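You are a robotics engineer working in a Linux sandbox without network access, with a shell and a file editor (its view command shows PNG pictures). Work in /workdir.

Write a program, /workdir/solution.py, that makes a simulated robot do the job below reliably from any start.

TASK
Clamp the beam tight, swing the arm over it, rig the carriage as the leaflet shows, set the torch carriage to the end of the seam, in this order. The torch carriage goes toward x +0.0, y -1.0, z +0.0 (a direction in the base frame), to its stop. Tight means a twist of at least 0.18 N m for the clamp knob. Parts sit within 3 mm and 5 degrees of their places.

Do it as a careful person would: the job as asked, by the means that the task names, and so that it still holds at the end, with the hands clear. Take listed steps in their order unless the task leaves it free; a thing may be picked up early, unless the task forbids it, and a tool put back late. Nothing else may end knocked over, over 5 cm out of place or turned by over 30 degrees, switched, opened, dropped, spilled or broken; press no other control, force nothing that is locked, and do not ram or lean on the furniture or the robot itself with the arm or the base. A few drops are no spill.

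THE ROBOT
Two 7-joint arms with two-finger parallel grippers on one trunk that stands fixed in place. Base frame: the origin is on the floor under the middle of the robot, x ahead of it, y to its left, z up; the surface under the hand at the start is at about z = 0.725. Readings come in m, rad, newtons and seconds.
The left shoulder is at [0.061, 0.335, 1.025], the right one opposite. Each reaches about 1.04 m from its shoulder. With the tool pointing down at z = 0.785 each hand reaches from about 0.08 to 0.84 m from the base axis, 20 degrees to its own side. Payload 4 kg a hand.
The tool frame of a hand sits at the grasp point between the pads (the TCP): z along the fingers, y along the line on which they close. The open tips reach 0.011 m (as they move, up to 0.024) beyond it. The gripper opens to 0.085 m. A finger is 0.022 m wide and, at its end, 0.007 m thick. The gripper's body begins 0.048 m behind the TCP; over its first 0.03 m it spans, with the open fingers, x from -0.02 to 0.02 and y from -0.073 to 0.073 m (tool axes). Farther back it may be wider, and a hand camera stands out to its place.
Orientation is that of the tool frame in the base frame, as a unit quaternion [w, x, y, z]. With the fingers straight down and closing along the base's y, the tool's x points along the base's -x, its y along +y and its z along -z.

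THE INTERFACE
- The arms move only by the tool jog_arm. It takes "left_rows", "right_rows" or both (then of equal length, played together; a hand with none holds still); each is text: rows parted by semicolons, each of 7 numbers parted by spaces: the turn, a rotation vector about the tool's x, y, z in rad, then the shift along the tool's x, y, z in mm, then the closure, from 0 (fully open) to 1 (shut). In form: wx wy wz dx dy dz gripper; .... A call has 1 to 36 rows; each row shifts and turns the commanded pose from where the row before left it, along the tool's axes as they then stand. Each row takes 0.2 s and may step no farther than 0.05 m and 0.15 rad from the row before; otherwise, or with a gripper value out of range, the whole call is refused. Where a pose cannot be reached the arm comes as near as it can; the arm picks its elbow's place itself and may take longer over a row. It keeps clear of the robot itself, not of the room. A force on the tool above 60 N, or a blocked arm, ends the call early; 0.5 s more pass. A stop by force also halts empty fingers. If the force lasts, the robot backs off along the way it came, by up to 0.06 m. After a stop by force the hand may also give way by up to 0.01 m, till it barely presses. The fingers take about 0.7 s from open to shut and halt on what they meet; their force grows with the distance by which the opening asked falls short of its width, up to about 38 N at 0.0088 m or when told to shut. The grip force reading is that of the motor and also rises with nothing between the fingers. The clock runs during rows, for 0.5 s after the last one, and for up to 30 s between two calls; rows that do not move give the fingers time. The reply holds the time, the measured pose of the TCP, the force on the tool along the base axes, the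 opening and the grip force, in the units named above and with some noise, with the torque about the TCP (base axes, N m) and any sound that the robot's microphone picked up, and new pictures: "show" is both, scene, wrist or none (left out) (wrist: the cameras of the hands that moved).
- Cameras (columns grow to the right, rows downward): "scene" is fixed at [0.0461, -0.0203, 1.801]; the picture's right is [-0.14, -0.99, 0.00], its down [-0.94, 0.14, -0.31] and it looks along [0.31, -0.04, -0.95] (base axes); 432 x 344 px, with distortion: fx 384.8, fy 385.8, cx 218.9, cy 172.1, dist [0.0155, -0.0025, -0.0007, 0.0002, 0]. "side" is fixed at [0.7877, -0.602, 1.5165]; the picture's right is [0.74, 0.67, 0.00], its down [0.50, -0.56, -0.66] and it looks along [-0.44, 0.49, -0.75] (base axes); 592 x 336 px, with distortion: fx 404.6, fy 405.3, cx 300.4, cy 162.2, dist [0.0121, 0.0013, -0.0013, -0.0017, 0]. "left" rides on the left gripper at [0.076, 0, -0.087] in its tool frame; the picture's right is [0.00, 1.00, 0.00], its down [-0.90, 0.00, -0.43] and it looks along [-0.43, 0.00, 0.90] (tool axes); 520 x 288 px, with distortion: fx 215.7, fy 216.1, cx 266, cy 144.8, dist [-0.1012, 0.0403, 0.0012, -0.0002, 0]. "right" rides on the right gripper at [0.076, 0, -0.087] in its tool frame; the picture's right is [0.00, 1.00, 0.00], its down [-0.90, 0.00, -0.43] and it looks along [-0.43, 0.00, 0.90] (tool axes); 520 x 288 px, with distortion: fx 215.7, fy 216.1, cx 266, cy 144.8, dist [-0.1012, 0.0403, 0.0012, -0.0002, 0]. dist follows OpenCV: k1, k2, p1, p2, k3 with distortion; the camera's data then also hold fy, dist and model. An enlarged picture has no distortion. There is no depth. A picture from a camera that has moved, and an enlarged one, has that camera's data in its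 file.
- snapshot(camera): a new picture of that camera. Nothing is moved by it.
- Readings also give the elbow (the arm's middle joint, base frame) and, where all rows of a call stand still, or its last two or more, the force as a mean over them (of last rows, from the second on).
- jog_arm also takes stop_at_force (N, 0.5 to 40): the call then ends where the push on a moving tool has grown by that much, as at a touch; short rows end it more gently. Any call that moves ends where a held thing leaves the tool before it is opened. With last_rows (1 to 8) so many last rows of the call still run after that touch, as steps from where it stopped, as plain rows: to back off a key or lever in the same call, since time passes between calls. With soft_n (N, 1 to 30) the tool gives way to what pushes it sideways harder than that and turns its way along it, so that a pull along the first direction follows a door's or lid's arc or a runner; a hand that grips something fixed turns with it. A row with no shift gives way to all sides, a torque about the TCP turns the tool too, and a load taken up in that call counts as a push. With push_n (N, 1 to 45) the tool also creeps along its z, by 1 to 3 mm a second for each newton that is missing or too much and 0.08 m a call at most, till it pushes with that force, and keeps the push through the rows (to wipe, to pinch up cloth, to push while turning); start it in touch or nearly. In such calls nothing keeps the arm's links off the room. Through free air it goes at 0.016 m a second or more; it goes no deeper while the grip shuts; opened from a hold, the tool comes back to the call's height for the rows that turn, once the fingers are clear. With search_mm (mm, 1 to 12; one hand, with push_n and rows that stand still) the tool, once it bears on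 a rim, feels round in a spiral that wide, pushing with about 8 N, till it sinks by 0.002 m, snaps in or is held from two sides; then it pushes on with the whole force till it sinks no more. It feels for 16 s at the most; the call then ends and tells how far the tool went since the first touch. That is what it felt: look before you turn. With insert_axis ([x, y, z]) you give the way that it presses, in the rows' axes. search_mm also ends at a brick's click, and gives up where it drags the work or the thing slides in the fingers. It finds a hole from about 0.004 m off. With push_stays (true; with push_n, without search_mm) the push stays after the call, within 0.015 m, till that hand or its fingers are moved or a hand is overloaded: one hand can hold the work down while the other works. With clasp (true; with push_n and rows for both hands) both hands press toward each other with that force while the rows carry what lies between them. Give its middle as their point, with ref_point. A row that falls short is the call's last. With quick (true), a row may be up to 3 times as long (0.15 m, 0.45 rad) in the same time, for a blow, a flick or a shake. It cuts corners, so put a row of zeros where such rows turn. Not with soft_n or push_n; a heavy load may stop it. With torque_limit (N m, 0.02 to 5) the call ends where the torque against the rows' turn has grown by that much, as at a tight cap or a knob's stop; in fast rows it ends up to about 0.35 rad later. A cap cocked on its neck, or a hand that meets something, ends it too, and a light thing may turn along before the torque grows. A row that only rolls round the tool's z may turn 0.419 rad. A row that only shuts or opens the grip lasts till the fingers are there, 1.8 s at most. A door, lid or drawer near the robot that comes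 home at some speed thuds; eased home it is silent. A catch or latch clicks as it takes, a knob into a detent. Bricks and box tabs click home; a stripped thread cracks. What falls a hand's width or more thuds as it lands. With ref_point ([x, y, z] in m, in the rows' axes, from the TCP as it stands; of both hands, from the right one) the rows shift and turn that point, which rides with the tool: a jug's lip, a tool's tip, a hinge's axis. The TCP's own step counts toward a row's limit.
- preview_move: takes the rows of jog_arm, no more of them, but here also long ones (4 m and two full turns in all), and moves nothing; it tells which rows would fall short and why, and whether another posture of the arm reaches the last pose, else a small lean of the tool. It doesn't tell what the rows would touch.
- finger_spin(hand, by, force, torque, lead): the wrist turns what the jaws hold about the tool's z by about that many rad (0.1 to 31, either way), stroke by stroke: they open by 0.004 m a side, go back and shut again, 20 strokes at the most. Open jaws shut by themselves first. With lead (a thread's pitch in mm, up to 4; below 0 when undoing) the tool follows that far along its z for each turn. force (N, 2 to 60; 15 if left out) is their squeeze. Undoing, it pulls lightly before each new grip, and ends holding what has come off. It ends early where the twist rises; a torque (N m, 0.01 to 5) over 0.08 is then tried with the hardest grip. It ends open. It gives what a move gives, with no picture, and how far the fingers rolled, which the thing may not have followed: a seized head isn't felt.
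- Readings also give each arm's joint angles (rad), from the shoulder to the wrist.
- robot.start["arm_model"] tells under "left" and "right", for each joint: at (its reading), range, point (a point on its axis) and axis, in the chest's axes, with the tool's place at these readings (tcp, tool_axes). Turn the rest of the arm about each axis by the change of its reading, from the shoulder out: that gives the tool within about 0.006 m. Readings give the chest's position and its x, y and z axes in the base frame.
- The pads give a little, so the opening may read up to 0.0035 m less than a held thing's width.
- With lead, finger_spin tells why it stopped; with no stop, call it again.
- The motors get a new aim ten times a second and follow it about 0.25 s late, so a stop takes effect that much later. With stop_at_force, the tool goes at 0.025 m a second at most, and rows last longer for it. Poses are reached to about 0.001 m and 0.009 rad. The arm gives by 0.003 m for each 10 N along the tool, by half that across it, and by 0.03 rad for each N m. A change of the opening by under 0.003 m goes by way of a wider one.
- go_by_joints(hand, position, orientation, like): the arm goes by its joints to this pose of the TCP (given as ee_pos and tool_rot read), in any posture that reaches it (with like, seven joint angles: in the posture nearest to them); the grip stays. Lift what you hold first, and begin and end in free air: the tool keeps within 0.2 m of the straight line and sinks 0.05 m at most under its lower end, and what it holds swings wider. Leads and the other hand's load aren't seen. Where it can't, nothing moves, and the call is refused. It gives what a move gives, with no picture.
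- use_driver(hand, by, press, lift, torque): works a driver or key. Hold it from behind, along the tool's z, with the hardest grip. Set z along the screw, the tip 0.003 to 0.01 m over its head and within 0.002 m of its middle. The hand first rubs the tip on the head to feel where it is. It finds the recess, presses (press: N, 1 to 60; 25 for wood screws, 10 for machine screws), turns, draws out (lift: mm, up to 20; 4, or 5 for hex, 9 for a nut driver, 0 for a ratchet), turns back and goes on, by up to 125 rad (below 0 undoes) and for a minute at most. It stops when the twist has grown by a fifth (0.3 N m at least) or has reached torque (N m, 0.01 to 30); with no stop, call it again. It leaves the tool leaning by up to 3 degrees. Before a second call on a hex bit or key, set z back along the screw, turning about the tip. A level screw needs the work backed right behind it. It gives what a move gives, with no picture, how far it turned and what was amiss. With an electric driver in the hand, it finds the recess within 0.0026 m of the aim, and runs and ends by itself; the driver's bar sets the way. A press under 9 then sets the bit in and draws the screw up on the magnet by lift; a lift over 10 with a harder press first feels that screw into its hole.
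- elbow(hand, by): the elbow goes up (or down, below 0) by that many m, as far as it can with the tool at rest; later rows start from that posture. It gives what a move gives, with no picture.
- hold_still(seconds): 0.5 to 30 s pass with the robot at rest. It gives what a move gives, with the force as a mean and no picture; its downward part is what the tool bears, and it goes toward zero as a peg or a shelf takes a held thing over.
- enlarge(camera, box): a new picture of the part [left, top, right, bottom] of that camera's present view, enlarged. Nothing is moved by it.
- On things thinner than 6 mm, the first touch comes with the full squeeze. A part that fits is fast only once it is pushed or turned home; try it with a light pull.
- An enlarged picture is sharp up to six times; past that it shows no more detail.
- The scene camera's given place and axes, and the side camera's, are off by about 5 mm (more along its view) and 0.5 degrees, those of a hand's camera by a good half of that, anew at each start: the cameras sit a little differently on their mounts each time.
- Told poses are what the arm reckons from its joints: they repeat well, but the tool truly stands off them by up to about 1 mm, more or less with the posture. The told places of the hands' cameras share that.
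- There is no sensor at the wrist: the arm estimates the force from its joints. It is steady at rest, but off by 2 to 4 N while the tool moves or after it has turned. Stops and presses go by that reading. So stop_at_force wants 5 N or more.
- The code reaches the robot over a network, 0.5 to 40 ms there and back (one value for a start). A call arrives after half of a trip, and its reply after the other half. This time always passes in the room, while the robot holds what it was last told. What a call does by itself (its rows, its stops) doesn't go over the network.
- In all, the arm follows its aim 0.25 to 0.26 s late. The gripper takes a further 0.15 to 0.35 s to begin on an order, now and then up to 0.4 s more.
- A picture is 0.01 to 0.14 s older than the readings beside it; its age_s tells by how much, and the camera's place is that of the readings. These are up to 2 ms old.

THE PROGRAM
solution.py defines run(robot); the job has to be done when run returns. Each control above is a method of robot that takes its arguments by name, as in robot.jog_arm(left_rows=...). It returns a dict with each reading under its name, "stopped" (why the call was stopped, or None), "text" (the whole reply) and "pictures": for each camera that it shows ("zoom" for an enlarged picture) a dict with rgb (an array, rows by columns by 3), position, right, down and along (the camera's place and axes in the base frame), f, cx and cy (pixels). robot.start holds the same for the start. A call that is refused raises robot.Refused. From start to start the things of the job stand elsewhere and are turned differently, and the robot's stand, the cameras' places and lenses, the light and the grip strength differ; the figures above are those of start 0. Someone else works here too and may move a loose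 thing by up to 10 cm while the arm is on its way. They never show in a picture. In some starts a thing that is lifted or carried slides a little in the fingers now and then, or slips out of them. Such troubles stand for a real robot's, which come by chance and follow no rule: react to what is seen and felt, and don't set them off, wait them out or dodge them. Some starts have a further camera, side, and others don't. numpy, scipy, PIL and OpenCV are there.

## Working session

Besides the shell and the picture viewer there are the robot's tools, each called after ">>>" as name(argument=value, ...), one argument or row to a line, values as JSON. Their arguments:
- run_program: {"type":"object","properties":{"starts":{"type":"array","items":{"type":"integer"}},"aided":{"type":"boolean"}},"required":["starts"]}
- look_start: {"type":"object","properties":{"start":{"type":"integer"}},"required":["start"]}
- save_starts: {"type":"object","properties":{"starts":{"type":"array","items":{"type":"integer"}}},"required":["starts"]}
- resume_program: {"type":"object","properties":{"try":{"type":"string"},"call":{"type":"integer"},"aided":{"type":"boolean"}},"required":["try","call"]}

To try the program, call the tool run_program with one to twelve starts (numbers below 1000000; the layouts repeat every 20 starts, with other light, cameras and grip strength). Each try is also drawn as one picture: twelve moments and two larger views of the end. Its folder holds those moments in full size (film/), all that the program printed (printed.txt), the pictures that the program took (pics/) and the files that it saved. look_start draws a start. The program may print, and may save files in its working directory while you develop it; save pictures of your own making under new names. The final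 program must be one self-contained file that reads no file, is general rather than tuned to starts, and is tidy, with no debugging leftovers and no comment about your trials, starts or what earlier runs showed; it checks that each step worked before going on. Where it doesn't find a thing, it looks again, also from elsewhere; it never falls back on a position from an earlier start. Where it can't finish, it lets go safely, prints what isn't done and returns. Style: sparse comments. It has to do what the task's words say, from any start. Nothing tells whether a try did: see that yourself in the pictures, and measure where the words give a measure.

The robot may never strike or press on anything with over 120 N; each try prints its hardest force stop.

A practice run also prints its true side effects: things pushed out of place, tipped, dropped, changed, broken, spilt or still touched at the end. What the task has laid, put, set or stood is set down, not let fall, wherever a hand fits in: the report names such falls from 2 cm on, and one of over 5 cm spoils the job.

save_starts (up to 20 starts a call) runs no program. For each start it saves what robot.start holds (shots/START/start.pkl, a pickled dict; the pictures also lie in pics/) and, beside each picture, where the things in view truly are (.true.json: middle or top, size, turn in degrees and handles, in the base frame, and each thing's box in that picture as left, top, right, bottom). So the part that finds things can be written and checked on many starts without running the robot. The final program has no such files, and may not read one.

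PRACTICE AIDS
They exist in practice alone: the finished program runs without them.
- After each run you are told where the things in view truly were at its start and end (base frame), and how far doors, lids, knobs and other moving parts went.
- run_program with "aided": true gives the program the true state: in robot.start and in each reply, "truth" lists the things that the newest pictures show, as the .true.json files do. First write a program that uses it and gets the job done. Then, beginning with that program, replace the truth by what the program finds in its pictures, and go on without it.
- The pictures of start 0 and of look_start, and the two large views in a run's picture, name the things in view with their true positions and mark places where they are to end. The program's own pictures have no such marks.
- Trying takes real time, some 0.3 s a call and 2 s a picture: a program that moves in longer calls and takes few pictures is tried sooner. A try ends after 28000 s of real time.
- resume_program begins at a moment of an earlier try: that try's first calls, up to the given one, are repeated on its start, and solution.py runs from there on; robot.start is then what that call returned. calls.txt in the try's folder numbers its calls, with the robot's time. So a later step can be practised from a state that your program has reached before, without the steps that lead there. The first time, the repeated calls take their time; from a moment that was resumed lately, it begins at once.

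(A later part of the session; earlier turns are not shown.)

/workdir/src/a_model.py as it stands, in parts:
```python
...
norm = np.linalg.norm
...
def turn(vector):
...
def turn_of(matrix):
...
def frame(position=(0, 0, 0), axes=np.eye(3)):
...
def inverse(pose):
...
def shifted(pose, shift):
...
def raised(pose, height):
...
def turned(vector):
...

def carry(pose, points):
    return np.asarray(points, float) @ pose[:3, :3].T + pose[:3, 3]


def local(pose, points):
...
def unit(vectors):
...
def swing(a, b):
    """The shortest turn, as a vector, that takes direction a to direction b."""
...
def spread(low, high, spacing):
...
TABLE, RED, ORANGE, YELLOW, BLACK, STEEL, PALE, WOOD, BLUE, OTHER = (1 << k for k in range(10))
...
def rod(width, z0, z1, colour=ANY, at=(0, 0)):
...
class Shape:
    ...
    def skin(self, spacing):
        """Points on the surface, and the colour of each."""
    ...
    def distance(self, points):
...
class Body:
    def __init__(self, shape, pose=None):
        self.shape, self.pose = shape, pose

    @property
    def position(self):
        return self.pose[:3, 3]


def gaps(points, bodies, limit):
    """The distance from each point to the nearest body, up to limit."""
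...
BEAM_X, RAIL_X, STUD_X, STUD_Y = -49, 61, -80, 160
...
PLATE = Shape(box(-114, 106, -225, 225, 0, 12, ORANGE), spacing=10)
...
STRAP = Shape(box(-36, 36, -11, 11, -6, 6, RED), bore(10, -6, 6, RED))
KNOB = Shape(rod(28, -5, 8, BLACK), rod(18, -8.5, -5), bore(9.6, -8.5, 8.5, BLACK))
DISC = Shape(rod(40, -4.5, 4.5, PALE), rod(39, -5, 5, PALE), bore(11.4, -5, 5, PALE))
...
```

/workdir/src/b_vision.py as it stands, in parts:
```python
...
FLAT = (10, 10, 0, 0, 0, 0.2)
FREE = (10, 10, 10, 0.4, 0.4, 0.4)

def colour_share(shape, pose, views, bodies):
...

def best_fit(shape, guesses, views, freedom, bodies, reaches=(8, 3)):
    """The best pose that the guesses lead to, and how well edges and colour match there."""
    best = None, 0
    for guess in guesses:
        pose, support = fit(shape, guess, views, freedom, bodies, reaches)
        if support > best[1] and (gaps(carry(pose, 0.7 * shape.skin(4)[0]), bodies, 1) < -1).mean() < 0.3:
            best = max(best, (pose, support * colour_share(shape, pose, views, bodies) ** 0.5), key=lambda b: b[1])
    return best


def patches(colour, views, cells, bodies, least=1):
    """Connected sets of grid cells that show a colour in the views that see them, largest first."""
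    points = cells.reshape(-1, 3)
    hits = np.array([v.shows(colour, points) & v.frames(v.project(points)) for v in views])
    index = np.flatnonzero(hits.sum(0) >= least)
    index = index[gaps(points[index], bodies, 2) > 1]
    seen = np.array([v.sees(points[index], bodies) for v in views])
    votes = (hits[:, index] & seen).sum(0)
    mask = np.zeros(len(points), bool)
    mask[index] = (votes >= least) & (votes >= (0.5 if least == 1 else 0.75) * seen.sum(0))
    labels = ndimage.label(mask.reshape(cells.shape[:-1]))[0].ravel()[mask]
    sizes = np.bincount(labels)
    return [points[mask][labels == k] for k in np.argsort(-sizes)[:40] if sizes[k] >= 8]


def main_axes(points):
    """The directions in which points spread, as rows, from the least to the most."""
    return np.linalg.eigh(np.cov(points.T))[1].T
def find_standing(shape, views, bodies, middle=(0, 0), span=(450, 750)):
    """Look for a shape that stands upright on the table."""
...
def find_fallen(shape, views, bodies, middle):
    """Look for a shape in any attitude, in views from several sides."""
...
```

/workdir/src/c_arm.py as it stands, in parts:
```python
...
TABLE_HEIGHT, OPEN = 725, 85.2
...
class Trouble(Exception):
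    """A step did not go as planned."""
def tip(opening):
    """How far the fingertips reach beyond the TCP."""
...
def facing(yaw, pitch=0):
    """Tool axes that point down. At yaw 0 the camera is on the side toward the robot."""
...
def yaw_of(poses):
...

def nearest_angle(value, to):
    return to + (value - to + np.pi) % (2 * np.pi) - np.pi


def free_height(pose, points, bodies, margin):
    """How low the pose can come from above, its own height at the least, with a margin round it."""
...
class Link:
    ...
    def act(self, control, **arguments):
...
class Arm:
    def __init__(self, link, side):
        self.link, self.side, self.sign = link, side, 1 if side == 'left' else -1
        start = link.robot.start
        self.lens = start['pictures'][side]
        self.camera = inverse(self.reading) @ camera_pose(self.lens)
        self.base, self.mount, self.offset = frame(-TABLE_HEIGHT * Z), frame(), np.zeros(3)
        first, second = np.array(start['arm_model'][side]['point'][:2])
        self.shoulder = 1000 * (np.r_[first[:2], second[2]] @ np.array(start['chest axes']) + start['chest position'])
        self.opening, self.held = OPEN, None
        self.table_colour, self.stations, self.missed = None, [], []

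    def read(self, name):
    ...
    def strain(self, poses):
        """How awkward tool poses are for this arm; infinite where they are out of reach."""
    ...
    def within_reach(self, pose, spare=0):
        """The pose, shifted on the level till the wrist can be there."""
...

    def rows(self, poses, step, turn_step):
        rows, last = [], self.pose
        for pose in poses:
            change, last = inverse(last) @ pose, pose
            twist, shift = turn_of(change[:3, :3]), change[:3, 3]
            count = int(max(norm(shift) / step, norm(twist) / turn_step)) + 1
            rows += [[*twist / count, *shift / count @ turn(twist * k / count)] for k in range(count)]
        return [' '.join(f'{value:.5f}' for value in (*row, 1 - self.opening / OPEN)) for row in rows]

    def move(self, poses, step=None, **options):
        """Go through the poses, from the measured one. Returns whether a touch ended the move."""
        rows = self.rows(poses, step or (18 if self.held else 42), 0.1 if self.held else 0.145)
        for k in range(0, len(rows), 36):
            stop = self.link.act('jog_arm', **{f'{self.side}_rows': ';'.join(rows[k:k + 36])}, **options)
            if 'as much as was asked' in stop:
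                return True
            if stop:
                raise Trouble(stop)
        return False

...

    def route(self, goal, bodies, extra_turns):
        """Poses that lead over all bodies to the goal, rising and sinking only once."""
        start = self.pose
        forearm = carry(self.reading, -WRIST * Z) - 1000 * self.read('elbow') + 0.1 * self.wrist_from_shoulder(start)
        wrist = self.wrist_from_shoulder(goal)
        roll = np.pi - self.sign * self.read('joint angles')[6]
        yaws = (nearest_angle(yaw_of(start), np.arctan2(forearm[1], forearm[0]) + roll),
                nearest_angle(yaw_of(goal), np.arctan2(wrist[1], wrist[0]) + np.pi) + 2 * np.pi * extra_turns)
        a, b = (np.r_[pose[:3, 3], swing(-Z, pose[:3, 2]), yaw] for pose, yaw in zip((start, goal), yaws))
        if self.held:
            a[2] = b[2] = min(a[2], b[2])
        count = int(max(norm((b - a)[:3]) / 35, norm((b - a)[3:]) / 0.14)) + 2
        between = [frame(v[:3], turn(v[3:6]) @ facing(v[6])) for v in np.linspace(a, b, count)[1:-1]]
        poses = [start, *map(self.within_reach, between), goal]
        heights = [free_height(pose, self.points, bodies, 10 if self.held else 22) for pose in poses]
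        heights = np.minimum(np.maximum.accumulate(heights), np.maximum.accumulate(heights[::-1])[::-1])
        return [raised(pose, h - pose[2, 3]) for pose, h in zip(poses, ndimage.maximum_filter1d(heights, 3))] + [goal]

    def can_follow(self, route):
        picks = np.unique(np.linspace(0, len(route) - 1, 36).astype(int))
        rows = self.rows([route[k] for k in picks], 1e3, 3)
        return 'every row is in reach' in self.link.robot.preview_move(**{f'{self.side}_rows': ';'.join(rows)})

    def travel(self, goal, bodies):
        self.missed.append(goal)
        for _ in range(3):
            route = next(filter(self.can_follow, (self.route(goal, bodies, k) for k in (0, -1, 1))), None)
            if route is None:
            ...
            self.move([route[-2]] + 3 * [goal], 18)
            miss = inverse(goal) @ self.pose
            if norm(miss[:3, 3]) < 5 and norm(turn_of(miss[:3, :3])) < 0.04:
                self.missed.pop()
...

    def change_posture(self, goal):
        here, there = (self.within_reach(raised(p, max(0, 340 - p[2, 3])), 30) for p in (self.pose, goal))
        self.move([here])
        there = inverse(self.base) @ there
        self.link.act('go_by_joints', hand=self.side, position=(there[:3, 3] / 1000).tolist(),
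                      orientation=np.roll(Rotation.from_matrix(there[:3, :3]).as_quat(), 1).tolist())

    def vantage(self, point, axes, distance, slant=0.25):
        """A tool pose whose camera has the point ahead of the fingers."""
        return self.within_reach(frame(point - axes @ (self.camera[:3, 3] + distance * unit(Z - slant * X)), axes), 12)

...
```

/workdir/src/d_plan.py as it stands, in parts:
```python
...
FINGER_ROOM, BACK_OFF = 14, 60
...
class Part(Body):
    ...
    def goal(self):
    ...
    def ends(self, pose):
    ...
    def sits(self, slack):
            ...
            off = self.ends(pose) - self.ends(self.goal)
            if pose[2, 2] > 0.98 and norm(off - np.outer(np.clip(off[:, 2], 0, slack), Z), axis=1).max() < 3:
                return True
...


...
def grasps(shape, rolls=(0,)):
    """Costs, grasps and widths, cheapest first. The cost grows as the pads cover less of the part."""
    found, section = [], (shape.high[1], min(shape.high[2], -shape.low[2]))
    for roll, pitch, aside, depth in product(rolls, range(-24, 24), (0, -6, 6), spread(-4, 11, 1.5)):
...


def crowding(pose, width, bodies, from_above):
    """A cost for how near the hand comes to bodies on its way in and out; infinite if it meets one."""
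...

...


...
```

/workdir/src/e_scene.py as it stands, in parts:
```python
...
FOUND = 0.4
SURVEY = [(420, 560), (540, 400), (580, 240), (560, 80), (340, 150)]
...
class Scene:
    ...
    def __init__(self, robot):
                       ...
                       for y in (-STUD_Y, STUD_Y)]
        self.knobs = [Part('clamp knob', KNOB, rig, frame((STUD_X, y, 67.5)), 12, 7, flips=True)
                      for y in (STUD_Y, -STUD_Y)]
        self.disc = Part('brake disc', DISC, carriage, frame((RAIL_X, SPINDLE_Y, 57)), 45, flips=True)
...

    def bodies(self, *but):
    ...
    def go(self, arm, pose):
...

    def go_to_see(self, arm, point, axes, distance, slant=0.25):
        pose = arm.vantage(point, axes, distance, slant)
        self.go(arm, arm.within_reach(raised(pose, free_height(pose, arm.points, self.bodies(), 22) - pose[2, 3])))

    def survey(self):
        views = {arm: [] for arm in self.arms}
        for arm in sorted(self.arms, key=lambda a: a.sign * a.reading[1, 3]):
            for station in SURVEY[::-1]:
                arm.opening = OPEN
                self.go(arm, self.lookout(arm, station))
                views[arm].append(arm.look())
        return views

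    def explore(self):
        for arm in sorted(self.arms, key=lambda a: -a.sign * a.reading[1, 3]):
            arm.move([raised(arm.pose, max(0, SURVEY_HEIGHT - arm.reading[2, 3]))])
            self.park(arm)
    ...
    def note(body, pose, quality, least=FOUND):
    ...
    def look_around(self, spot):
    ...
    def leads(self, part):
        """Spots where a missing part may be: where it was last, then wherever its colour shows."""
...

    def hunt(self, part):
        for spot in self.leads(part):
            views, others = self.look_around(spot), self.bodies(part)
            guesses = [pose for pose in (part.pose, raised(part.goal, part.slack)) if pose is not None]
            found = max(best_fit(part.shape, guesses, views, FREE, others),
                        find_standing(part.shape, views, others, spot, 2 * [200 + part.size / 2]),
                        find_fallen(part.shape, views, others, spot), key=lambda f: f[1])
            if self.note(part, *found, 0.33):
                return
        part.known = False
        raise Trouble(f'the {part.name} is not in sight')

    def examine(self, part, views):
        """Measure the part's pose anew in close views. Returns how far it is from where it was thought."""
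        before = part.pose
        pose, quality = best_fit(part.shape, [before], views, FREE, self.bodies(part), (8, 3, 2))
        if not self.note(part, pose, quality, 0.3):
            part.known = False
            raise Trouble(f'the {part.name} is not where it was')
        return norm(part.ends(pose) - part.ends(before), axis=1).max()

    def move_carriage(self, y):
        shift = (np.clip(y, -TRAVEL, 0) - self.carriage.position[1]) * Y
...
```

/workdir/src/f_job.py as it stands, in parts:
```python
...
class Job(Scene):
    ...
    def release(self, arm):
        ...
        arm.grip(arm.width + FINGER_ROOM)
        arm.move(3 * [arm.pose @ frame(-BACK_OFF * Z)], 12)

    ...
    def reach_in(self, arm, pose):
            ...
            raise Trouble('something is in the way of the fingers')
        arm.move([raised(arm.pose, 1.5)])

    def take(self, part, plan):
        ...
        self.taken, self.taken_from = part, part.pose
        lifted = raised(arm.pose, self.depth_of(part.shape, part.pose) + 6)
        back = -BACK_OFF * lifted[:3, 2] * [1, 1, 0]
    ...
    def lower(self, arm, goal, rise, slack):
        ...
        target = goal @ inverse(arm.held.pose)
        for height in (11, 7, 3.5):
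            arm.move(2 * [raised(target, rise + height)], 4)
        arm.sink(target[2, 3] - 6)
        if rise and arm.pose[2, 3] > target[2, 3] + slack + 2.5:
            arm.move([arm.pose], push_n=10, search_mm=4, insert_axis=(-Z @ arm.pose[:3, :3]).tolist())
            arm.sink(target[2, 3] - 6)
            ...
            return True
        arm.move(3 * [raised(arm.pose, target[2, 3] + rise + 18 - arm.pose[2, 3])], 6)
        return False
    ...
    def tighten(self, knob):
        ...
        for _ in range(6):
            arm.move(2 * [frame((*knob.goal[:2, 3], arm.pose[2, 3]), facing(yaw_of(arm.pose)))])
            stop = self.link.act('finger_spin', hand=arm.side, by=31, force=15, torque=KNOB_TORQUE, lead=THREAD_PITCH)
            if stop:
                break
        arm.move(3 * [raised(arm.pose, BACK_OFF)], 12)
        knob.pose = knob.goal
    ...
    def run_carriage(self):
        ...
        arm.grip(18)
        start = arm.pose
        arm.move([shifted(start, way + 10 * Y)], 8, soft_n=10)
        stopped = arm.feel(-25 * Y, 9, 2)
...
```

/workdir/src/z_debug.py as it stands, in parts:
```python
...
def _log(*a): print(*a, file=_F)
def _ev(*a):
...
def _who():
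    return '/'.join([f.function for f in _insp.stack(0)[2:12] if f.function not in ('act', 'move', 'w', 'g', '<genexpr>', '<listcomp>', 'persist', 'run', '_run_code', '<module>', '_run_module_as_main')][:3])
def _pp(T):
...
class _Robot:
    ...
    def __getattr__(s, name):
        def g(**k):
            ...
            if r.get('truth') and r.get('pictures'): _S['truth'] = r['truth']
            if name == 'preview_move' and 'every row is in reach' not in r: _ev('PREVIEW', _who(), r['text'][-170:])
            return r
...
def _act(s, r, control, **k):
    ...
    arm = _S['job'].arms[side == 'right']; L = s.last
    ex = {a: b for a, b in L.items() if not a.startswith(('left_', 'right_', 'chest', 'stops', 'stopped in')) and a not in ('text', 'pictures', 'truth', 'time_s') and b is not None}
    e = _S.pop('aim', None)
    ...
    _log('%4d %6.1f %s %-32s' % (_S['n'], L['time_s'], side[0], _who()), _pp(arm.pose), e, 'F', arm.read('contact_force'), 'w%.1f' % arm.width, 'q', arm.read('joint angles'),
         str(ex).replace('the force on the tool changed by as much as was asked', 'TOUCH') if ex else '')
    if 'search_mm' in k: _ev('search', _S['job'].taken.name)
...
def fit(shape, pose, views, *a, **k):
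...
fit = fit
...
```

View /workdir/pics/m.png

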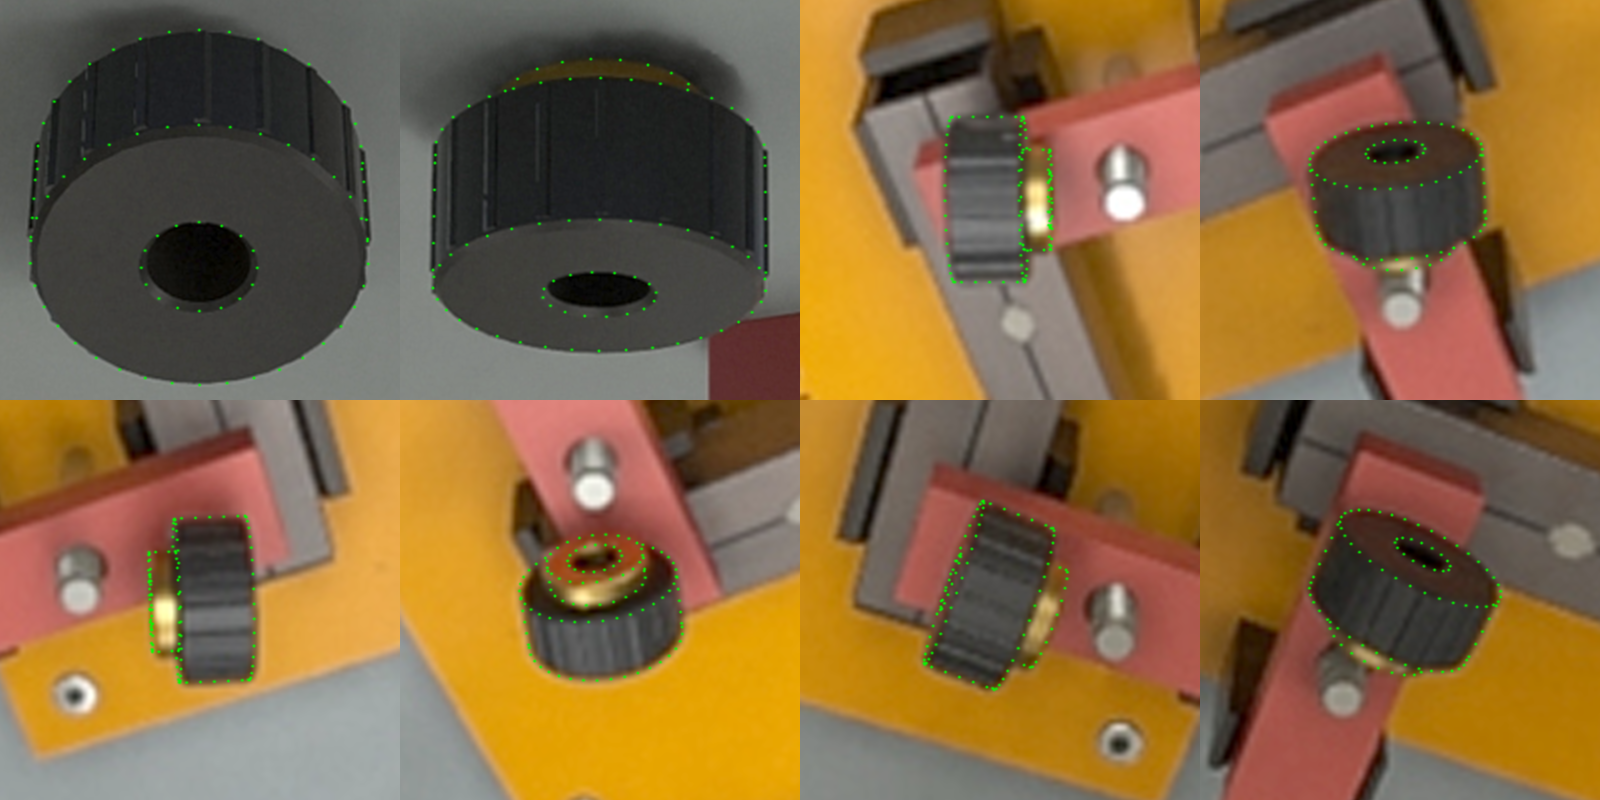

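```bash
cd /workdir && cat > ed.py <<'E'
def edit(p,*pairs):
    p='/workdir/src/'+p; s=open(p).read()
    for pr in pairs:
        if len(pr)==2:
            assert s.count(pr[0])==1,(s.count(pr[0]),pr[0]); s=s.replace(*pr)
        else:
            assert s.count(pr[0])==1,(s.count(pr[0]),pr[0]); a=s.index(pr[0]); b=s.index(pr[1],a+1) if pr[1] else len(s); s=s[:a]+pr[2]+s[b:]
    open(p,'w').write(s)
E
python3 - <<'E'
from ed import edit
edit('a_model.py',("rod(28, -5, 8, BLACK), rod(18, -8.5, -5)","rod(28, -4, 8, BLACK), rod(17, -8.5, -4)"),
("def carry(pose, points):",'''def difference(a, b):
    """The shift and the turn, in the axes of pose a, that lead to pose b."""
    change = inverse(a) @ b
    return change[:3, 3], turn_of(change[:3, :3])


def between(a, b, share):
    shift, twist = difference(a, b)
    return a @ frame(share * shift, turn(share * twist))


def carry(pose, points):'''))
edit('c_arm.py',
("        self.opening, self.held = OPEN, None\n","        self.command, self.opening, self.held = self.reading, OPEN, None\n"),
("    @property\n    def width(self):",'''    @property
    def aim(self):
        return self.base @ shifted(self.command, self.offset)

    @property
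    def width(self):'''),
("    def rows(self, poses, step, turn_step):","    def route(self",'''    def path(self, poses, step, turn_step):
        """The commanded pose, then poses at most a step apart that lead through the given ones."""
        path = [self.aim]
        for last, pose in zip([self.aim, *poses], poses):
            count = int(max(norm(difference(last, pose), axis=1) / [step, turn_step])) + 1
            path += [between(last, pose, (k + 1) / count) for k in range(count)]
        return path

    def rows(self, path):
        rows = [(*twist, *shift, 1 - self.opening / OPEN) for shift, twist in map(difference, path, path[1:])]
        return {f'{self.side}_rows': ';'.join(' '.join(f'{value:.5f}' for value in row) for row in rows)}

    def track(self, path):
        """Keep count of the commanded pose: where on the path the tool got, less a share of its miss."""
        here = self.pose
        poses = [between(a, b, k / 16) for a, b in zip(path, path[1:]) for k in range(16)] + path[-1:]
        aim = min(poses, key=lambda pose: norm((pose - here)[:3, 3]))
        aim = between(aim, here, 0.35) if agree(aim, here) else here
        self.command = shifted(inverse(self.base) @ aim, -self.offset)

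    def call(self, control, **arguments):
        """A control that leaves the commanded pose wherever the tool ends."""
        stop = self.link.act(control, **arguments)
        self.command = self.reading
        return stop

    def move(self, poses, step=None, **options):
        """Go through the poses. Returns whether a touch ended the move."""
        path = self.path(poses, step or (18 if self.held else 42), 0.1 if self.held else 0.145)
        for leg in (path[k:k + 37] for k in range(0, len(path) - 1, 36)):
            stop = self.call('jog_arm', **self.rows(leg), **options)
            if stop and 'as much as was asked' not in stop:
                raise Trouble(stop)
            self.track(leg if stop else leg[-1:])
            if stop:
                return True
        return False

    def settle(self, pose):
        for _ in range(4):
            self.move(2 * [pose], 4)
            if norm((self.pose - pose)[:2, 3]) < 0.35:
                return

    def grip(self, opening):
        self.opening = min(opening, OPEN)
        self.move([self.aim])

    def feel(self, shift, force=7, step=2.5):
        """Move by the shift, or till a touch. Returns whether something was touched."""
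        return self.move([shifted(self.aim, shift)], step, stop_at_force=force)

    def sink(self, floor):
        """Go straight down till the hand or its load bears on something, or the TCP is at the floor."""
        for _ in range(4):
            height = self.pose[2, 3]
            if not self.feel((floor - height) * Z) or height - self.pose[2, 3] < 0.8 or self.pose[2, 3] < floor + 7:
                return

'''),
("        start = self.pose\n        forearm","        start = self.aim\n        forearm"),
("        between = [frame(v[:3]","        heights = [free",'''        way = [frame(v[:3], turn(v[3:6]) @ facing(v[6])) for v in np.linspace(a, b, count)[1:-1]]
        poses = [start, *map(self.within_reach, way), goal]
'''),
("        rows = self.rows([route[k]","    def travel(",'''        return 'every row is in reach' in self.link.robot.preview_move(**self.rows([self.aim] + [route[k] for k in picks]))

'''),
("            miss = inverse(goal) @ self.pose\n            if norm(miss[:3, 3]) < 5 and norm(turn_of(miss[:3, :3])) < 0.04:","            if agree(self.pose, goal):"),
("for p in (self.pose, goal))","for p in (self.aim, goal))"),
("        self.link.act('go_by_joints', hand=self.side, position=(there[:3, 3] / 1000).tolist(),\n                      orientation","        self.call('go_by_joints', hand=self.side, position=(there[:3, 3] / 1000).tolist(),\n                  orientation"),
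("def nearest_angle(",'''def agree(a, b):
    return (norm(difference(a, b), axis=1) < [5, 0.04]).all()


def nearest_angle('''))
edit('d_plan.py',
("            if pose[2, 2] > 0.98 and norm(off","                return True","            if pose[2, 2] > 0.98 and abs(off - np.outer(np.clip(off[:, 2], 0, slack), Z)).max() < 3:\n"),
("    found, section = [], ","def crowding",'''    found = []
    for roll in rolls:
        half_width, rolled = shape.high[2 if roll else 1], turned(roll * X)
        flank = np.outer(spread(-25, 25, 0.5), Z) + (half_width - 2.2) * Y
        flank, end = flank[shape.distance(carry(rolled, flank)) < 0.01], tip(2 * half_width)
        for pitch, aside, depth in product(range(-24, 24), (0, -6, 6), spread(-4, 11, 1.5)):
            grasp = frame(axes=facing(0, pitch * np.pi / 24)) @ frame((aside, 0, depth - end))
            x, _, z = local(grasp, flank).T
            bite = np.clip(np.minimum(11 - abs(x), end - z) / 4, 0, 1).sum() / 2
            if bite > 2.5:
                found.append((24 / bite + abs(aside) / 8, rolled @ grasp, round(2 * half_width)))
    return sorted(found, key=lambda g: g[0])


'''))
edit('b_vision.py',
("def best_fit(","def patches(",'''def best_fit(shape, guesses, views, freedom, bodies, reaches=(8, 3)):
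    """The best pose that the guesses lead to, and how well edges and colour match there."""
    best = None, 0
    for guess in guesses:
        pose, support = fit(shape, guess, views, freedom, bodies, reaches)
        if support <= best[1] or (gaps(carry(pose, 0.7 * shape.skin(4)[0]), bodies, 1) < -1).mean() > 0.3:
            continue
        if freedom is not FREE or gaps(carry(pose, shape.skin(4)[0]), bodies, 7).min() < 6:
            best = max(best, (pose, support * colour_share(shape, pose, views, bodies) ** 0.5), key=lambda b: b[1])
    return best


def fit_resting(shape, guesses, views, bodies):
    """As best_fit, but the shape is taken to lie square unless the pictures speak against it."""
    pose, quality = best_fit(shape, guesses, views, FREE, bodies, (8, 3, 2))
    square = guesses[0] if pose is None else pose
    k = abs(square[2, :3]).argmax()
    up = Z - square[2, 2] * square[:3, 2] if shape.is_round and k < 2 else square[2, k] * square[:3, k]
    square = frame(square[:3, 3], turn(swing(up, Z)) @ square[:3, :3])
    bottom = carry(square, shape.skin(4)[0])[:, 2].min()
    levels = [level for level in (0, PLATE.high[2]) if abs(level - bottom) < 4]
    square = raised(square, levels[0] - bottom) if levels else square
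    found = best_fit(shape, [square], views, FLAT if levels else UPRIGHT, bodies, (5, 3, 2))
    return found if found[1] > 0.85 * quality else (pose, quality)


'''),
("FREE = (10","UPRIGHT = (10, 10, 10, 0, 0, 0.2)\nFREE = (10"))
edit('e_scene.py',
("12, 7, flips=True)\n                      for y in (STUD_Y, -STUD_Y)]","12, 7) for y in (STUD_Y, -STUD_Y)]"),
("    def go_to_see(","    def survey(",'''    def go_to_see(self, arm, point, axes, distance, slant=0.25):
        """Aim the hand's camera at a point, with the tool's axes as nearly as comes easily."""
        options = []
        for yaw in (0, -0.4, 0.4, -0.9, 0.9, -1.5, 1.5, -2.2, 2.2):
            ideal = arm.vantage(point, turn(yaw * Z) @ axes, distance, slant)
            pose = arm.within_reach(ideal, 12)
            pose = arm.within_reach(raised(pose, free_height(pose, arm.points, self.bodies(), 22) - pose[2, 3]), 12)
            options.append((min(arm.strain(pose[None])[0], 15) + 4 * abs(yaw) + norm((pose - ideal)[:3, 3]) / 40, pose))
        for _, pose in sorted(options, key=lambda option: option[0])[:3]:
            try:
                return self.go(arm, pose)
            except Trouble:
                continue
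        raise Trouble(f'the {arm.side} hand does not get to where it can see')

'''),
("arm.move([raised(arm.pose, max(0, SURVEY","arm.move([raised(arm.aim, max(0, SURVEY"),
("    def hunt(self, part):","    def move_carriage",'''    def hunt(self, part):
        finds = [(None, 0)]
        for spot in self.leads(part):
            views, others = self.look_around(spot), self.bodies(part)
            guesses = [raised(part.goal, part.slack), part.pose, find_fallen(part.shape, views, others, spot)[0],
                       find_standing(part.shape, views, others, spot, 2 * [200 + part.size / 2])[0]]
            finds.append(fit_resting(part.shape, [pose for pose in guesses if pose is not None], views, others))
            if finds[-1][1] > FOUND:
                break
        part.known = self.note(part, *max(finds, key=lambda find: find[1]), 0.28)
        if not part.known:
            raise Trouble(f'the {part.name} is not in sight')

    def examine(self, part, views):
        """Measure the part's pose anew in close views. Returns how far it is from where it was thought."""
        before = part.pose
        part.known = self.note(part, *fit_resting(part.shape, [before], views, self.bodies(part)), 0.3)
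        if not part.known:
            raise Trouble(f'the {part.name} is not where it was')
        return norm(part.ends(part.pose) - part.ends(before), axis=1).max()

'''))
edit('c_arm.py',("        return self.within_reach(frame(point - axes @ (self.camera[:3, 3] + distance * unit(Z - slant * X)), axes), 12)","        return frame(point - axes @ (self.camera[:3, 3] + distance * unit(Z - slant * X)), axes)"))
edit('f_job.py',
("[arm.pose @ frame(-BACK_OFF * Z)]","[arm.aim @ frame(-BACK_OFF * Z)]"),
("arm.move([raised(arm.pose, 1.5)])","arm.move([raised(arm.aim, 1.5)])"),
("lifted = raised(arm.pose,","lifted = raised(arm.aim,"),
("        for height in (11, 7, 3.5):\n            arm.move(2 * [raised(target, rise + height)], 4)\n","        arm.move(2 * [raised(target, rise + 9)], 4)\n        arm.settle(raised(target, rise + 3.5))\n"),
("arm.move([arm.pose], push_n=10, search_mm=4, insert_axis=(-Z @ arm.pose[:3, :3]).tolist())","arm.call('jog_arm', **arm.rows(2 * [arm.aim]), push_n=10, search_mm=4, insert_axis=list(-arm.aim[2, :3]))"),
("raised(arm.pose, target[2, 3] + rise + 18 - arm.pose[2, 3])","raised(arm.aim, target[2, 3] + rise + 18 - arm.aim[2, 3])"),
("            arm.move(2 * [frame((*knob.goal[:2, 3], arm.pose[2, 3]), facing(yaw_of(arm.pose)))])\n            stop = self.link.act(","            arm.settle(frame((*knob.goal[:2, 3], arm.aim[2, 3]), facing(yaw_of(arm.aim))))\n            stop = arm.call("),
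("raised(arm.pose, BACK_OFF)","raised(arm.aim, BACK_OFF)"),
("        start = arm.pose\n        arm.move([shifted(start, way + 10 * Y)], 8, soft_n=10)","        start = arm.aim\n        arm.move([shifted(start, way + 10 * Y)], 8, soft_n=10)"))
edit('z_debug.py',
("_ev('PREVIEW', _who(), r['text'][-170:])","_log('PREVIEW', _who(), r['text'].split('(row')[-1][:90]); _EV.append('pv')"),
("'stops', 'stopped in'))","'stops', 'stopped in', 'left joints', 'right joints'))"),
("'TOUCH') if ex","'TOUCH').replace(\"; the commanded pose now lies on the row's line, as far along as the tool got\", '') if ex"),
("('act', 'move',","('act', 'call', 'move',"))
E
./mk.sh && python3 t11.py 0 3
```

```text
1546 solution.py
0 10s beam r c1.3 -92/0>-90/0 d-0,9.5 0s | strap r c4.0 131/0>-180/0 d0,3.5 0s | strap l c4.9 104/0>-180/0 d0,3.5 1s | knob l c3.6 162/0>165/0 d0,6.5 0s | knob r c2.2 -160/0>-165/0 d0,6.5 0s | disc l c5.4 -176/0>-120/0 d0,2.0 1s | spool l c1.6 175/0>-105/0 d0,11.0 1s | cap l c3.3 -164/0>119/0 d-0,5.0 1s | handle r c2.3 165/0>-90/0 d-0,11.0 2s | torch r c1.4 -179/0>180/0 d0,11.0 1s | slide r -90/0
3 11s strap r c7.1 127/8>180/8 d0,2.0 0s | knob l c3.8 -178/7>180/7 d-0,5.0 1s | disc l c11.9 -178/15>-120/15 d6,0.5 1s | slide r -90/0
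```

>>> run_program(
  starts=[120,121,122,124,125,126],
  aided=true,
)

```text
start 120: the program ran to its end; ended at 1603 s after 927 calls; force stops 0; side effects: none; picture: runs/018_start120/film.png
truly, at the start (base frame, m): short tacked beam middle [0.292, -0.045, 0.737], turned -92.0 degrees; clamp strap middle [0.605, 0.014, 0.731], turned 14.0 degrees; clamp strap middle [0.372, -0.426, 0.731], turned -139.0 degrees; brake disc middle [0.484, 0.311, 0.73], turned 109.0 degrees; mini wire spool middle [0.64, 0.216, 0.738], turned -35.0 degrees; clamp knob middle [0.329, 0.236, 0.733], turned 147.0 degrees; clamp knob middle [0.6, -0.079, 0.733], turned 110.0 degrees; machine torch middle [0.52, -0.367, 0.798], turned -74.0 degrees; push handle middle [0.538, -0.429, 0.835], turned -74.0 degrees; spool cap middle [0.373, 0.398, 0.733], turned -149.0 degrees; torch carriage middle [0.511, 0.075, 0.767], slid to 0.0 (shut 0.0, open 0.22); swing arm middle [0.511, 0.015, 0.861], turned to 0.0 degrees (shut 0.0, open 90.0); torch block middle [0.528, -0.396, 0.771], turned -74.0 degrees; seam rig leaflet middle [0.761, -0.099, 0.858], turned -96.0 degrees
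truly, at the end (base frame, m): short tacked beam middle [0.401, -0.05, 0.759], turned -90.0 degrees; clamp strap middle [0.369, 0.11, 0.778], turned 90.0 degrees; clamp strap middle [0.37, -0.21, 0.778], turned -90.0 degrees; brake disc middle [0.511, -0.1, 0.782], turned 166.0 degrees; mini wire spool middle [0.511, -0.101, 0.8], turned -110.0 degrees; clamp knob middle [0.37, 0.11, 0.792], turned 121.0 degrees; clamp knob middle [0.37, -0.21, 0.792], turned 69.0 degrees; machine torch middle [0.401, -0.16, 0.85], turned 47.0 degrees; push handle middle [0.511, -0.203, 0.795], turned 31.0 degrees; spool cap middle [0.511, -0.1, 0.821], turned 134.0 degrees; torch carriage middle [0.511, -0.145, 0.767], slid to 0.22 (shut 0.0, open 0.22); torch block middle [0.298, -0.395, 0.771], turned -116.0 degrees
truly, parts that move: torch carriage slides from 0 (shut) to 220 (open) mm: 0 at the start, 0 to 220 on the way, 220 at the end; swing arm turns from 0 (shut) to 90 (open) degrees: 0 at the start, 0 to 90 on the way, 90 at the end
t=1603 real=1495 cpu=117 282 TROUBLE the clamp knob is not where it was | search push handle | 636 TROUBLE the torch is not where it was | 685 TROUBLE the part cannot be set down there | 792 TROUBLE stopped in row 15 (right hand): the held thing left the tool; the commanded pose is now the measured one | search torch

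start 121: the program ran to its end; ended at 1299 s after 770 calls; force stops 0; side effects: none; picture: runs/018_start121/film.png
truly, at the start (base frame, m): short tacked beam middle [0.234, 0.053, 0.737], turned -90.0 degrees; clamp strap middle [0.463, 0.488, 0.731], turned 82.0 degrees; clamp strap middle [0.331, -0.338, 0.731], turned 85.0 degrees; brake disc middle [0.452, 0.334, 0.73], turned 68.0 degrees; mini wire spool middle [0.564, 0.32, 0.738], turned 157.0 degrees; clamp knob middle [0.264, 0.443, 0.733], turned 42.0 degrees; clamp knob middle [0.364, -0.265, 0.733], turned -26.0 degrees; machine torch middle [0.56, -0.243, 0.798], turned -76.0 degrees; push handle middle [0.576, -0.306, 0.835], turned -76.0 degrees; spool cap middle [0.233, 0.273, 0.733], turned -98.0 degrees; torch carriage middle [0.461, 0.175, 0.767], slid to 0.0 (shut 0.0, open 0.22); swing arm middle [0.461, 0.115, 0.861], turned to 0.0 degrees (shut 0.0, open 90.0); torch block middle [0.568, -0.272, 0.771], turned -76.0 degrees; seam rig leaflet middle [0.731, 0.034, 0.858], turned -94.0 degrees
truly, at the end (base frame, m): short tacked beam middle [0.351, 0.05, 0.759], turned -90.0 degrees; clamp strap middle [0.32, 0.209, 0.778], turned 90.0 degrees; clamp strap middle [0.321, -0.11, 0.778], turned 88.0 degrees; brake disc middle [0.461, 0.22, 0.782], turned 121.0 degrees; mini wire spool middle [0.461, 0.22, 0.8], turned -128.0 degrees; clamp knob middle [0.32, 0.21, 0.792], turned 13.0 degrees; clamp knob middle [0.32, -0.11, 0.792], turned -40.0 degrees; machine torch middle [0.264, 0.054, 0.744], turned -118.0 degrees; push handle middle [0.461, 0.117, 0.795], turned 0.0 degrees; spool cap middle [0.461, 0.22, 0.821], turned -116.0 degrees; torch carriage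 middle [0.461, 0.175, 0.767], slid to 0.0 (shut 0.0, open 0.22)
truly, parts that move: torch carriage slides from 0 (shut) to 220 (open) mm: 0 at the start, 0 to 1 on the way, 0 at the end; swing arm turns from 0 (shut) to 90 (open) degrees: 0 at the start, 0 to 90 on the way, 90 at the end
Stopped because it found no way there; nothing moved. Not done: fit the torch; run the carriage to the end of the seam.
t=1299 real=1290 cpu=106 search beam | 291 TROUBLE the fingers did not close on the clamp knob | 529 TROUBLE the torch is not where it was | pv | pv | pv | 580 TROUBLE it found no way there; nothing moved | pv | pv | pv | 585 TROUBLE it found no way there; nothing moved | pv | pv | pv | 590 TROUBLE it found no way there; nothing moved | 590 TROUBLE the right hand does not get to where it can see | pv | pv | pv | by_joints | pv | pv | pv | pv | pv | 621 TROUBLE it found no way there; nothing moved | pv | pv | pv | 626 TROUBLE it found no way there; nothing moved | pv | pv | pv | by_joints | pv | pv | pv | 640 TROUBLE i

start 122: the program ran to its end; ended at 1469 s after 831 calls; force stops 0; side effects: none; picture: runs/018_start122/film.png
truly, at the start (base frame, m): short tacked beam middle [0.345, 0.177, 0.737], turned -92.0 degrees; clamp strap middle [0.625, 0.454, 0.731], turned -159.0 degrees; clamp strap middle [0.683, 0.063, 0.731], turned 54.0 degrees; brake disc middle [0.488, 0.456, 0.73], turned 77.0 degrees; mini wire spool middle [0.697, 0.446, 0.738], turned 178.0 degrees; clamp knob middle [0.425, 0.48, 0.733], turned -107.0 degrees; clamp knob middle [0.398, -0.164, 0.733], turned -8.0 degrees; machine torch middle [0.679, -0.144, 0.798], turned -122.0 degrees; push handle middle [0.644, -0.199, 0.835], turned -122.0 degrees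; spool cap middle [0.438, 0.398, 0.733], turned 58.0 degrees; torch carriage middle [0.561, 0.225, 0.767], slid to 0.0 (shut 0.0, open 0.22); swing arm middle [0.561, 0.165, 0.861], turned to 0.0 degrees (shut 0.0, open 90.0); torch block middle [0.663, -0.17, 0.771], turned -122.0 degrees
truly, at the end (base frame, m): short tacked beam middle [0.451, 0.1, 0.759], turned -90.0 degrees; clamp strap middle [0.419, 0.261, 0.778], turned -90.0 degrees; clamp strap middle [0.421, -0.06, 0.778], turned 90.0 degrees; brake disc middle [0.561, 0.197, 0.782], turned 130.0 degrees; mini wire spool middle [0.561, 0.197, 0.8], turned -103.0 degrees; clamp knob middle [0.42, 0.26, 0.792], turned -129.0 degrees; clamp knob middle [0.42, -0.06, 0.792], turned -50.0 degrees; machine torch middle [0.451, 0.137, 0.85], turned -59.0 degrees; push handle middle [0.561, 0.093, 0.797], turned -42.0 degrees; spool cap middle [0.561, 0.197, 0.821], turned 107.0 degrees; torch carriage middle [0.561, 0.152, 0.767], slid to 0.0734 (shut 0.0, open 0.22)
truly, parts that move: torch carriage slides from 0 (shut) to 220 (open) mm: 0 at the start, 0 to 73.5 on the way, 73.4 at the end; swing arm turns from 0 (shut) to 90 (open) degrees: 0 at the start, 0 to 90 on the way, 90 at the end
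Stopped because something is in the way of the fingers. Not done: run the carriage to the end of the seam.
t=1469 real=1341 cpu=149 481 TROUBLE the torch is not where it was | 519 TROUBLE stopped in row 25 (left hand): the held thing left the tool; the commanded pose is now the measured one | 650 TROUBLE the torch is not in sight | pv | pv | pv | by_joints | 776 TROUBLE stopped in row 22 (left hand): the arm was blocked (hand on something outside); the commanded pose is now the  | 786 TROUBLE stopped in row 12 (left hand): the arm was blocked (hand on something outside); the commanded pose is now the  | 796 TROUBLE something is in the way of the fingers | 804 TROUBLE something is in the way of the fingers | 812 TROUBLE som

start 124: the program ran to its end; ended at 534 s after 348 calls; force stops 0; side effects: none; picture: runs/018_start124/film.png
truly, at the start (base frame, m): short tacked beam middle [0.29, 0.253, 0.737], turned -100.0 degrees; clamp strap middle [0.427, 0.456, 0.731], turned 3.0 degrees; clamp strap middle [0.314, -0.169, 0.731], turned -148.0 degrees; brake disc middle [0.529, 0.56, 0.73], turned 106.0 degrees; mini wire spool middle [0.588, 0.214, 0.738], turned 166.0 degrees; clamp knob middle [0.364, 0.615, 0.733], turned -4.0 degrees; clamp knob middle [0.379, -0.139, 0.733], turned -10.0 degrees; machine torch middle [0.488, -0.181, 0.798], turned -92.0 degrees; push handle middle [0.487, -0.246, 0.835], turned -92.0 degrees; spool cap middle [0.543, 0.451, 0.733], turned -85.0 degrees; torch carriage middle [0.511, 0.275, 0.767], slid to 0.0 (shut 0.0, open 0.22); swing arm middle [0.511, 0.215, 0.861], turned to 0.0 degrees (shut 0.0, open 90.0); torch block middle [0.488, -0.211, 0.771], turned -92.0 degrees; seam rig leaflet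 middle [0.786, 0.211, 0.858], turned -81.0 degrees
truly, at the end (base frame, m): short tacked beam middle [0.29, 0.253, 0.737], turned -100.0 degrees; clamp strap middle [0.427, 0.456, 0.731], turned 3.0 degrees; clamp strap middle [0.314, -0.169, 0.731], turned -148.0 degrees; brake disc middle [0.529, 0.56, 0.73], turned 106.0 degrees; mini wire spool middle [0.588, 0.214, 0.738], turned 166.0 degrees; clamp knob middle [0.364, 0.615, 0.733], turned -4.0 degrees; clamp knob middle [0.379, -0.139, 0.733], turned -10.0 degrees; machine torch middle [0.488, -0.181, 0.798], turned -92.0 degrees; push handle middle [0.487, -0.246, 0.835], turned -92.0 degrees; spool cap middle [0.543, 0.451, 0.733], turned -85.0 degrees; torch carriage middle [0.511, 0.275, 0.767], slid to 0.0 (shut 0.0, open 0.22); swing arm middle [0.511, 0.215, 0.861], turned to 0.0 degrees (shut 0.0, open 90.0)
truly, parts that move: torch carriage slides from 0 (shut) to 220 (open) mm: 0 at the start, 0 to 0 on the way, 0 at the end; swing arm turns from 0 (shut) to 90 (open) degrees: 0 at the start, 0 to 0 on the way, 0 at the end
Stopped because the beam is not where it was. Not done: fit the beam; fit the clamp strap; fit the clamp strap; fit and tighten the clamp knob; fit and tighten the clamp knob; swing the arm over the beam; fit the brake disc; fit the wire spool; fit the spool cap; fit the push handle; fit the torch; run the carriage to the end of the seam.
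t=534 real=467 cpu=93 117 TROUBLE the beam is not where it was | 155 TROUBLE the beam is not where it was | 193 TROUBLE the beam is not where it was | 231 TROUBLE the beam is not where it was | 269 TROUBLE the beam is not where it was | 307 TROUBLE the beam is not where it was | 345 TROUBLE the beam is not where it was | 345 TROUBLE the beam is not where it was

start 125: the program ran to its end; ended at 1766 s after 977 calls; force stops 0; side effects: run block tipped; run torch on the floor; picture: runs/018_start125/film.png
truly, at the start (base frame, m): short tacked beam middle [0.396, -0.11, 0.737], turned -92.0 degrees; clamp strap middle [0.507, 0.28, 0.731], turned 155.0 degrees; clamp strap middle [0.776, -0.509, 0.731], turned -126.0 degrees; brake disc middle [0.531, 0.148, 0.73], turned 150.0 degrees; mini wire spool middle [0.786, 0.133, 0.738], turned 37.0 degrees; clamp knob middle [0.711, 0.205, 0.733], turned 100.0 degrees; clamp knob middle [0.673, -0.111, 0.733], turned -75.0 degrees; machine torch middle [0.507, -0.472, 0.798], turned -116.0 degrees; push handle middle [0.479, -0.53, 0.835], turned -116.0 degrees; spool cap middle [0.707, 0.076, 0.733], turned 73.0 degrees; torch carriage middle [0.611, -0.025, 0.767], slid to 0.0 (shut 0.0, open 0.22); swing arm middle [0.611, -0.085, 0.861], turned to 0.0 degrees (shut 0.0, open 90.0); torch block middle [0.494, -0.499, 0.771], turned -116.0 degrees
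truly, at the end (base frame, m): short tacked beam middle [0.501, -0.149, 0.759], turned -90.0 degrees; clamp strap middle [0.47, 0.01, 0.778], turned 90.0 degrees; clamp strap middle [0.47, -0.309, 0.778], turned -90.0 degrees; brake disc middle [0.612, 0.02, 0.782], turned -125.0 degrees; mini wire spool middle [0.612, 0.02, 0.8], turned -20.0 degrees; clamp knob middle [0.47, 0.01, 0.792], turned 88.0 degrees; clamp knob middle [0.47, -0.31, 0.792], turned -101.0 degrees; machine torch middle [0.172, -0.25, 0.012], turned 112.0 degrees; push handle middle [0.611, -0.083, 0.795], turned 0.0 degrees; spool cap middle [0.611, 0.02, 0.821], turned 25.0 degrees; torch carriage middle [0.611, -0.025, 0.767], slid to -0.0 (shut 0.0, open 0.22)
truly, parts that move: torch carriage slides from 0 (shut) to 220 (open) mm: 0 at the start, 0 to 1.2 on the way, -0 at the end; swing arm turns from 0 (shut) to 90 (open) degrees: 0 at the start, 0 to 90 on the way, 90 at the end
Stopped because there is no way to grasp the torch. Not done: fit the torch; run the carriage to the end of the seam.
t=1766 real=1663 cpu=219 search brake disc | 554 TROUBLE the torch is not where it was | 589 TROUBLE stopped in row 21 (right hand): the held thing left the tool; the commanded pose is now the measured one | search torch | search torch | search torch | 715 TROUBLE the torch does not go in | thud | 848 TROUBLE the torch is not in sight | 974 TROUBLE there is no way to grasp the torch | 974 TROUBLE there is no way to grasp the torch | 974 TROUBLE there is no way to grasp the torch | 974 TROUBLE there is no way to grasp the torch

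start 126: the program ran to its end; ended at 2085 s after 1181 calls; force stops 0; side effects: run torch on the floor; picture: runs/018_start126/film.png
truly, at the start (base frame, m): short tacked beam middle [0.341, -0.016, 0.737], turned -89.0 degrees; clamp strap middle [0.425, 0.291, 0.731], turned 82.0 degrees; clamp strap middle [0.358, -0.291, 0.731], turned 26.0 degrees; brake disc middle [0.466, 0.426, 0.73], turned -80.0 degrees; mini wire spool middle [0.662, 0.349, 0.738], turned 42.0 degrees; clamp knob middle [0.405, 0.355, 0.733], turned -42.0 degrees; clamp knob middle [0.414, -0.366, 0.733], turned 152.0 degrees; machine torch middle [0.495, -0.279, 0.798], turned -82.0 degrees; push handle middle [0.504, -0.344, 0.835], turned -82.0 degrees; spool cap middle [0.59, 0.294, 0.733], turned 19.0 degrees; torch carriage middle [0.561, 0.125, 0.767], slid to 0.0 (shut 0.0, open 0.22); swing arm middle [0.561, 0.065, 0.861], turned to 0.0 degrees (shut 0.0, open 90.0); torch block middle [0.499, -0.309, 0.771], turned -82.0 degrees; seam rig leaflet middle [0.732, -0.042, 0.858], turned -90.0 degrees
truly, at the end (base frame, m): short tacked beam middle [0.451, 0.0, 0.759], turned -90.0 degrees; clamp strap middle [0.421, 0.16, 0.778], turned 90.0 degrees; clamp strap middle [0.421, -0.16, 0.778], turned 90.0 degrees; brake disc middle [0.561, 0.168, 0.782], turned -27.0 degrees; mini wire spool middle [0.561, 0.168, 0.8], turned 107.0 degrees; clamp knob middle [0.42, 0.16, 0.792], turned -75.0 degrees; clamp knob middle [0.42, -0.16, 0.792], turned 129.0 degrees; machine torch middle [0.616, -0.329, 0.012], turned 80.0 degrees; push handle middle [0.561, 0.065, 0.795], turned 6.0 degrees; spool cap middle [0.561, 0.168, 0.821], turned -34.0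 degrees; torch carriage middle [0.561, 0.123, 0.767], slid to 0.0019 (shut 0.0, open 0.22); torch block middle [0.512, -0.285, 0.771], turned -91.0 degrees
truly, parts that move: torch carriage slides from 0 (shut) to 220 (open) mm: 0 at the start, 0 to 2.4 on the way, 1.9 at the end; swing arm turns from 0 (shut) to 90 (open) degrees: 0 at the start, 0 to 90 on the way, 90 at the end
Stopped because the torch is not in sight. Not done: fit the torch; run the carriage to the end of the seam.
t=2085 real=1970 cpu=333 search spool cap | search push handle | 497 TROUBLE the torch is not where it was | pv | pv | pv | thud, thud | by_joints | thud, thud, thud | 538 TROUBLE the part has slipped out | 663 TROUBLE the torch is not in sight | 789 TROUBLE the torch is not in sight | 915 TROUBLE the torch is not in sight | pv | pv | pv | by_joints | 1044 TROUBLE the torch is not in sight | pv | pv | pv | by_joints | 1178 TROUBLE the torch is not in sight | 1178 TROUBLE the torch is not in sight
```

```bash
cd /workdir && nproc; for s in 120 121 122 125 126; do grep -B6 -m1 "the torch is not where" runs/018_start$s/log.txt | grep -E "view|NOTE" | cut -c1-140; grep -m1 "PLAN torch" runs/018_start$s/log.txt| cut -c1-170; grep -m1 "NOTE hunt.*torch" runs/018_start$s/log.txt | cut -c1-140; done;  grep -B12 -m1 "the beam is not where" runs/018_start124/log.txt | grep -E "view|NOTE" | cut -c1-140;  grep -B6 -m1 "knob is not where" runs/018_start120/log.txt | grep -E "view|NOTE" | cut -c1-140
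```

```text
2
 632 view 120 close_views/approach/fit_part
 636 view 121 approach/fit_part
NOTE examine/approach/fit_part torch q0.00 False None 
PLAN torch right cost 1.4 seat True grasp [ 0.0  0.0 13.0] pick [  70.3 -317.0  126.0] y-179 l0 put [-49.0 109.9 178.0] y180 l0 0.8s
NOTE hunt/fit_part torch q0.50 True [  70.6 -316.5  110.7] z[ -0.0  -0.0 -57.3] x-90.0 d[ 0.3  0.5 -2.3]
 525 view 94 close_views/approach/fit_part
 529 view 95 approach/fit_part
NOTE examine/approach/fit_part torch q0.00 False None 
PLAN torch right cost 2.1 seat True grasp [ 0.0  0.0 13.0] pick [ 160.2 -293.3  126.0] y-166 l0 put [-49.0 110.0 178.0] y-165 l0 0.7s
NOTE hunt/fit_part torch q0.48 True [ 160.2 -293.2  110.9] z[ -0.0  -0.0 -57.3] x-90.0 d[-0.0  0.1 -2.1]
 477 view 87 close_views/approach/fit_part
 481 view 88 approach/fit_part
NOTE examine/approach/fit_part torch q0.00 False None 
PLAN torch right cost 4.2 seat True grasp [-0.0  0.0 13.0] pick [ 176.6 -244.3  125.9] y-167 l7 put [-50.2 108.8 177.9] y-135 l7 0.8s
NOTE hunt/fit_part torch q0.43 True [ 178.9 -244.1  110.5] z[ -0.0   0.0 -57.3] x146.3 d[ 0.6 -0.2 -2.5]
 550 view 101 close_views/approach/fit_part
 554 view 102 approach/fit_part
NOTE examine/approach/fit_part torch q0.00 False None 
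PLAN torch right cost 0.9 seat True grasp [ 0.0  0.0 13.0] pick [ -42.8 -321.4  126.0] y169 l0 put [-49.0 109.8 178.0] y165 l0 0.8s
NOTE hunt/fit_part torch q0.46 True [ -42.9 -322.2  110.0] z[ -0.0   0.0 -57.3] x-90.0 d[-0.1 -0.8 -3.0]
 493 view 87 close_views/approach/fit_part
 497 view 88 approach/fit_part
NOTE examine/approach/fit_part torch q0.00 False None 
PLAN torch right cost 1.8 seat True grasp [ 0.0  0.0 13.0] pick [  -5.5 -279.8  126.0] y-172 l0 put [-49.0 110.0 178.0] y-165 l0 0.7s
NOTE hunt/fit_part torch q0.45 True [  -5.6 -279.5  110.2] z[ -0.0   0.0 -57.3] x54.5 d[-0.1  0.3 -2.8]
NOTE refresh/approach/fit_part wire spool q0.00 False None 
NOTE refresh/approach/fit_part clamp strap q0.00 False None 
 109 view 25 close_views/approach/fit_part
 113 view 26 close_views/approach/fit_part
 117 view 27 approach/fit_part
NOTE examine/approach/fit_part beam q0.13 False [-159.8  102.3   12.5] z[-0.0  0.0 57.3] x-99.8 d[ 0.6 -0.4  0.0]
 278 view 53 close_views/approach/fit_part
 282 view 54 approach/fit_part/tighten
NOTE examine/approach/fit_part clamp knob q0.01 False [ -45.1 -745.3    9.1] z[-8.3 -4.1 56.5] x122.8 d[ 0.1 -0.6  0.6]
```

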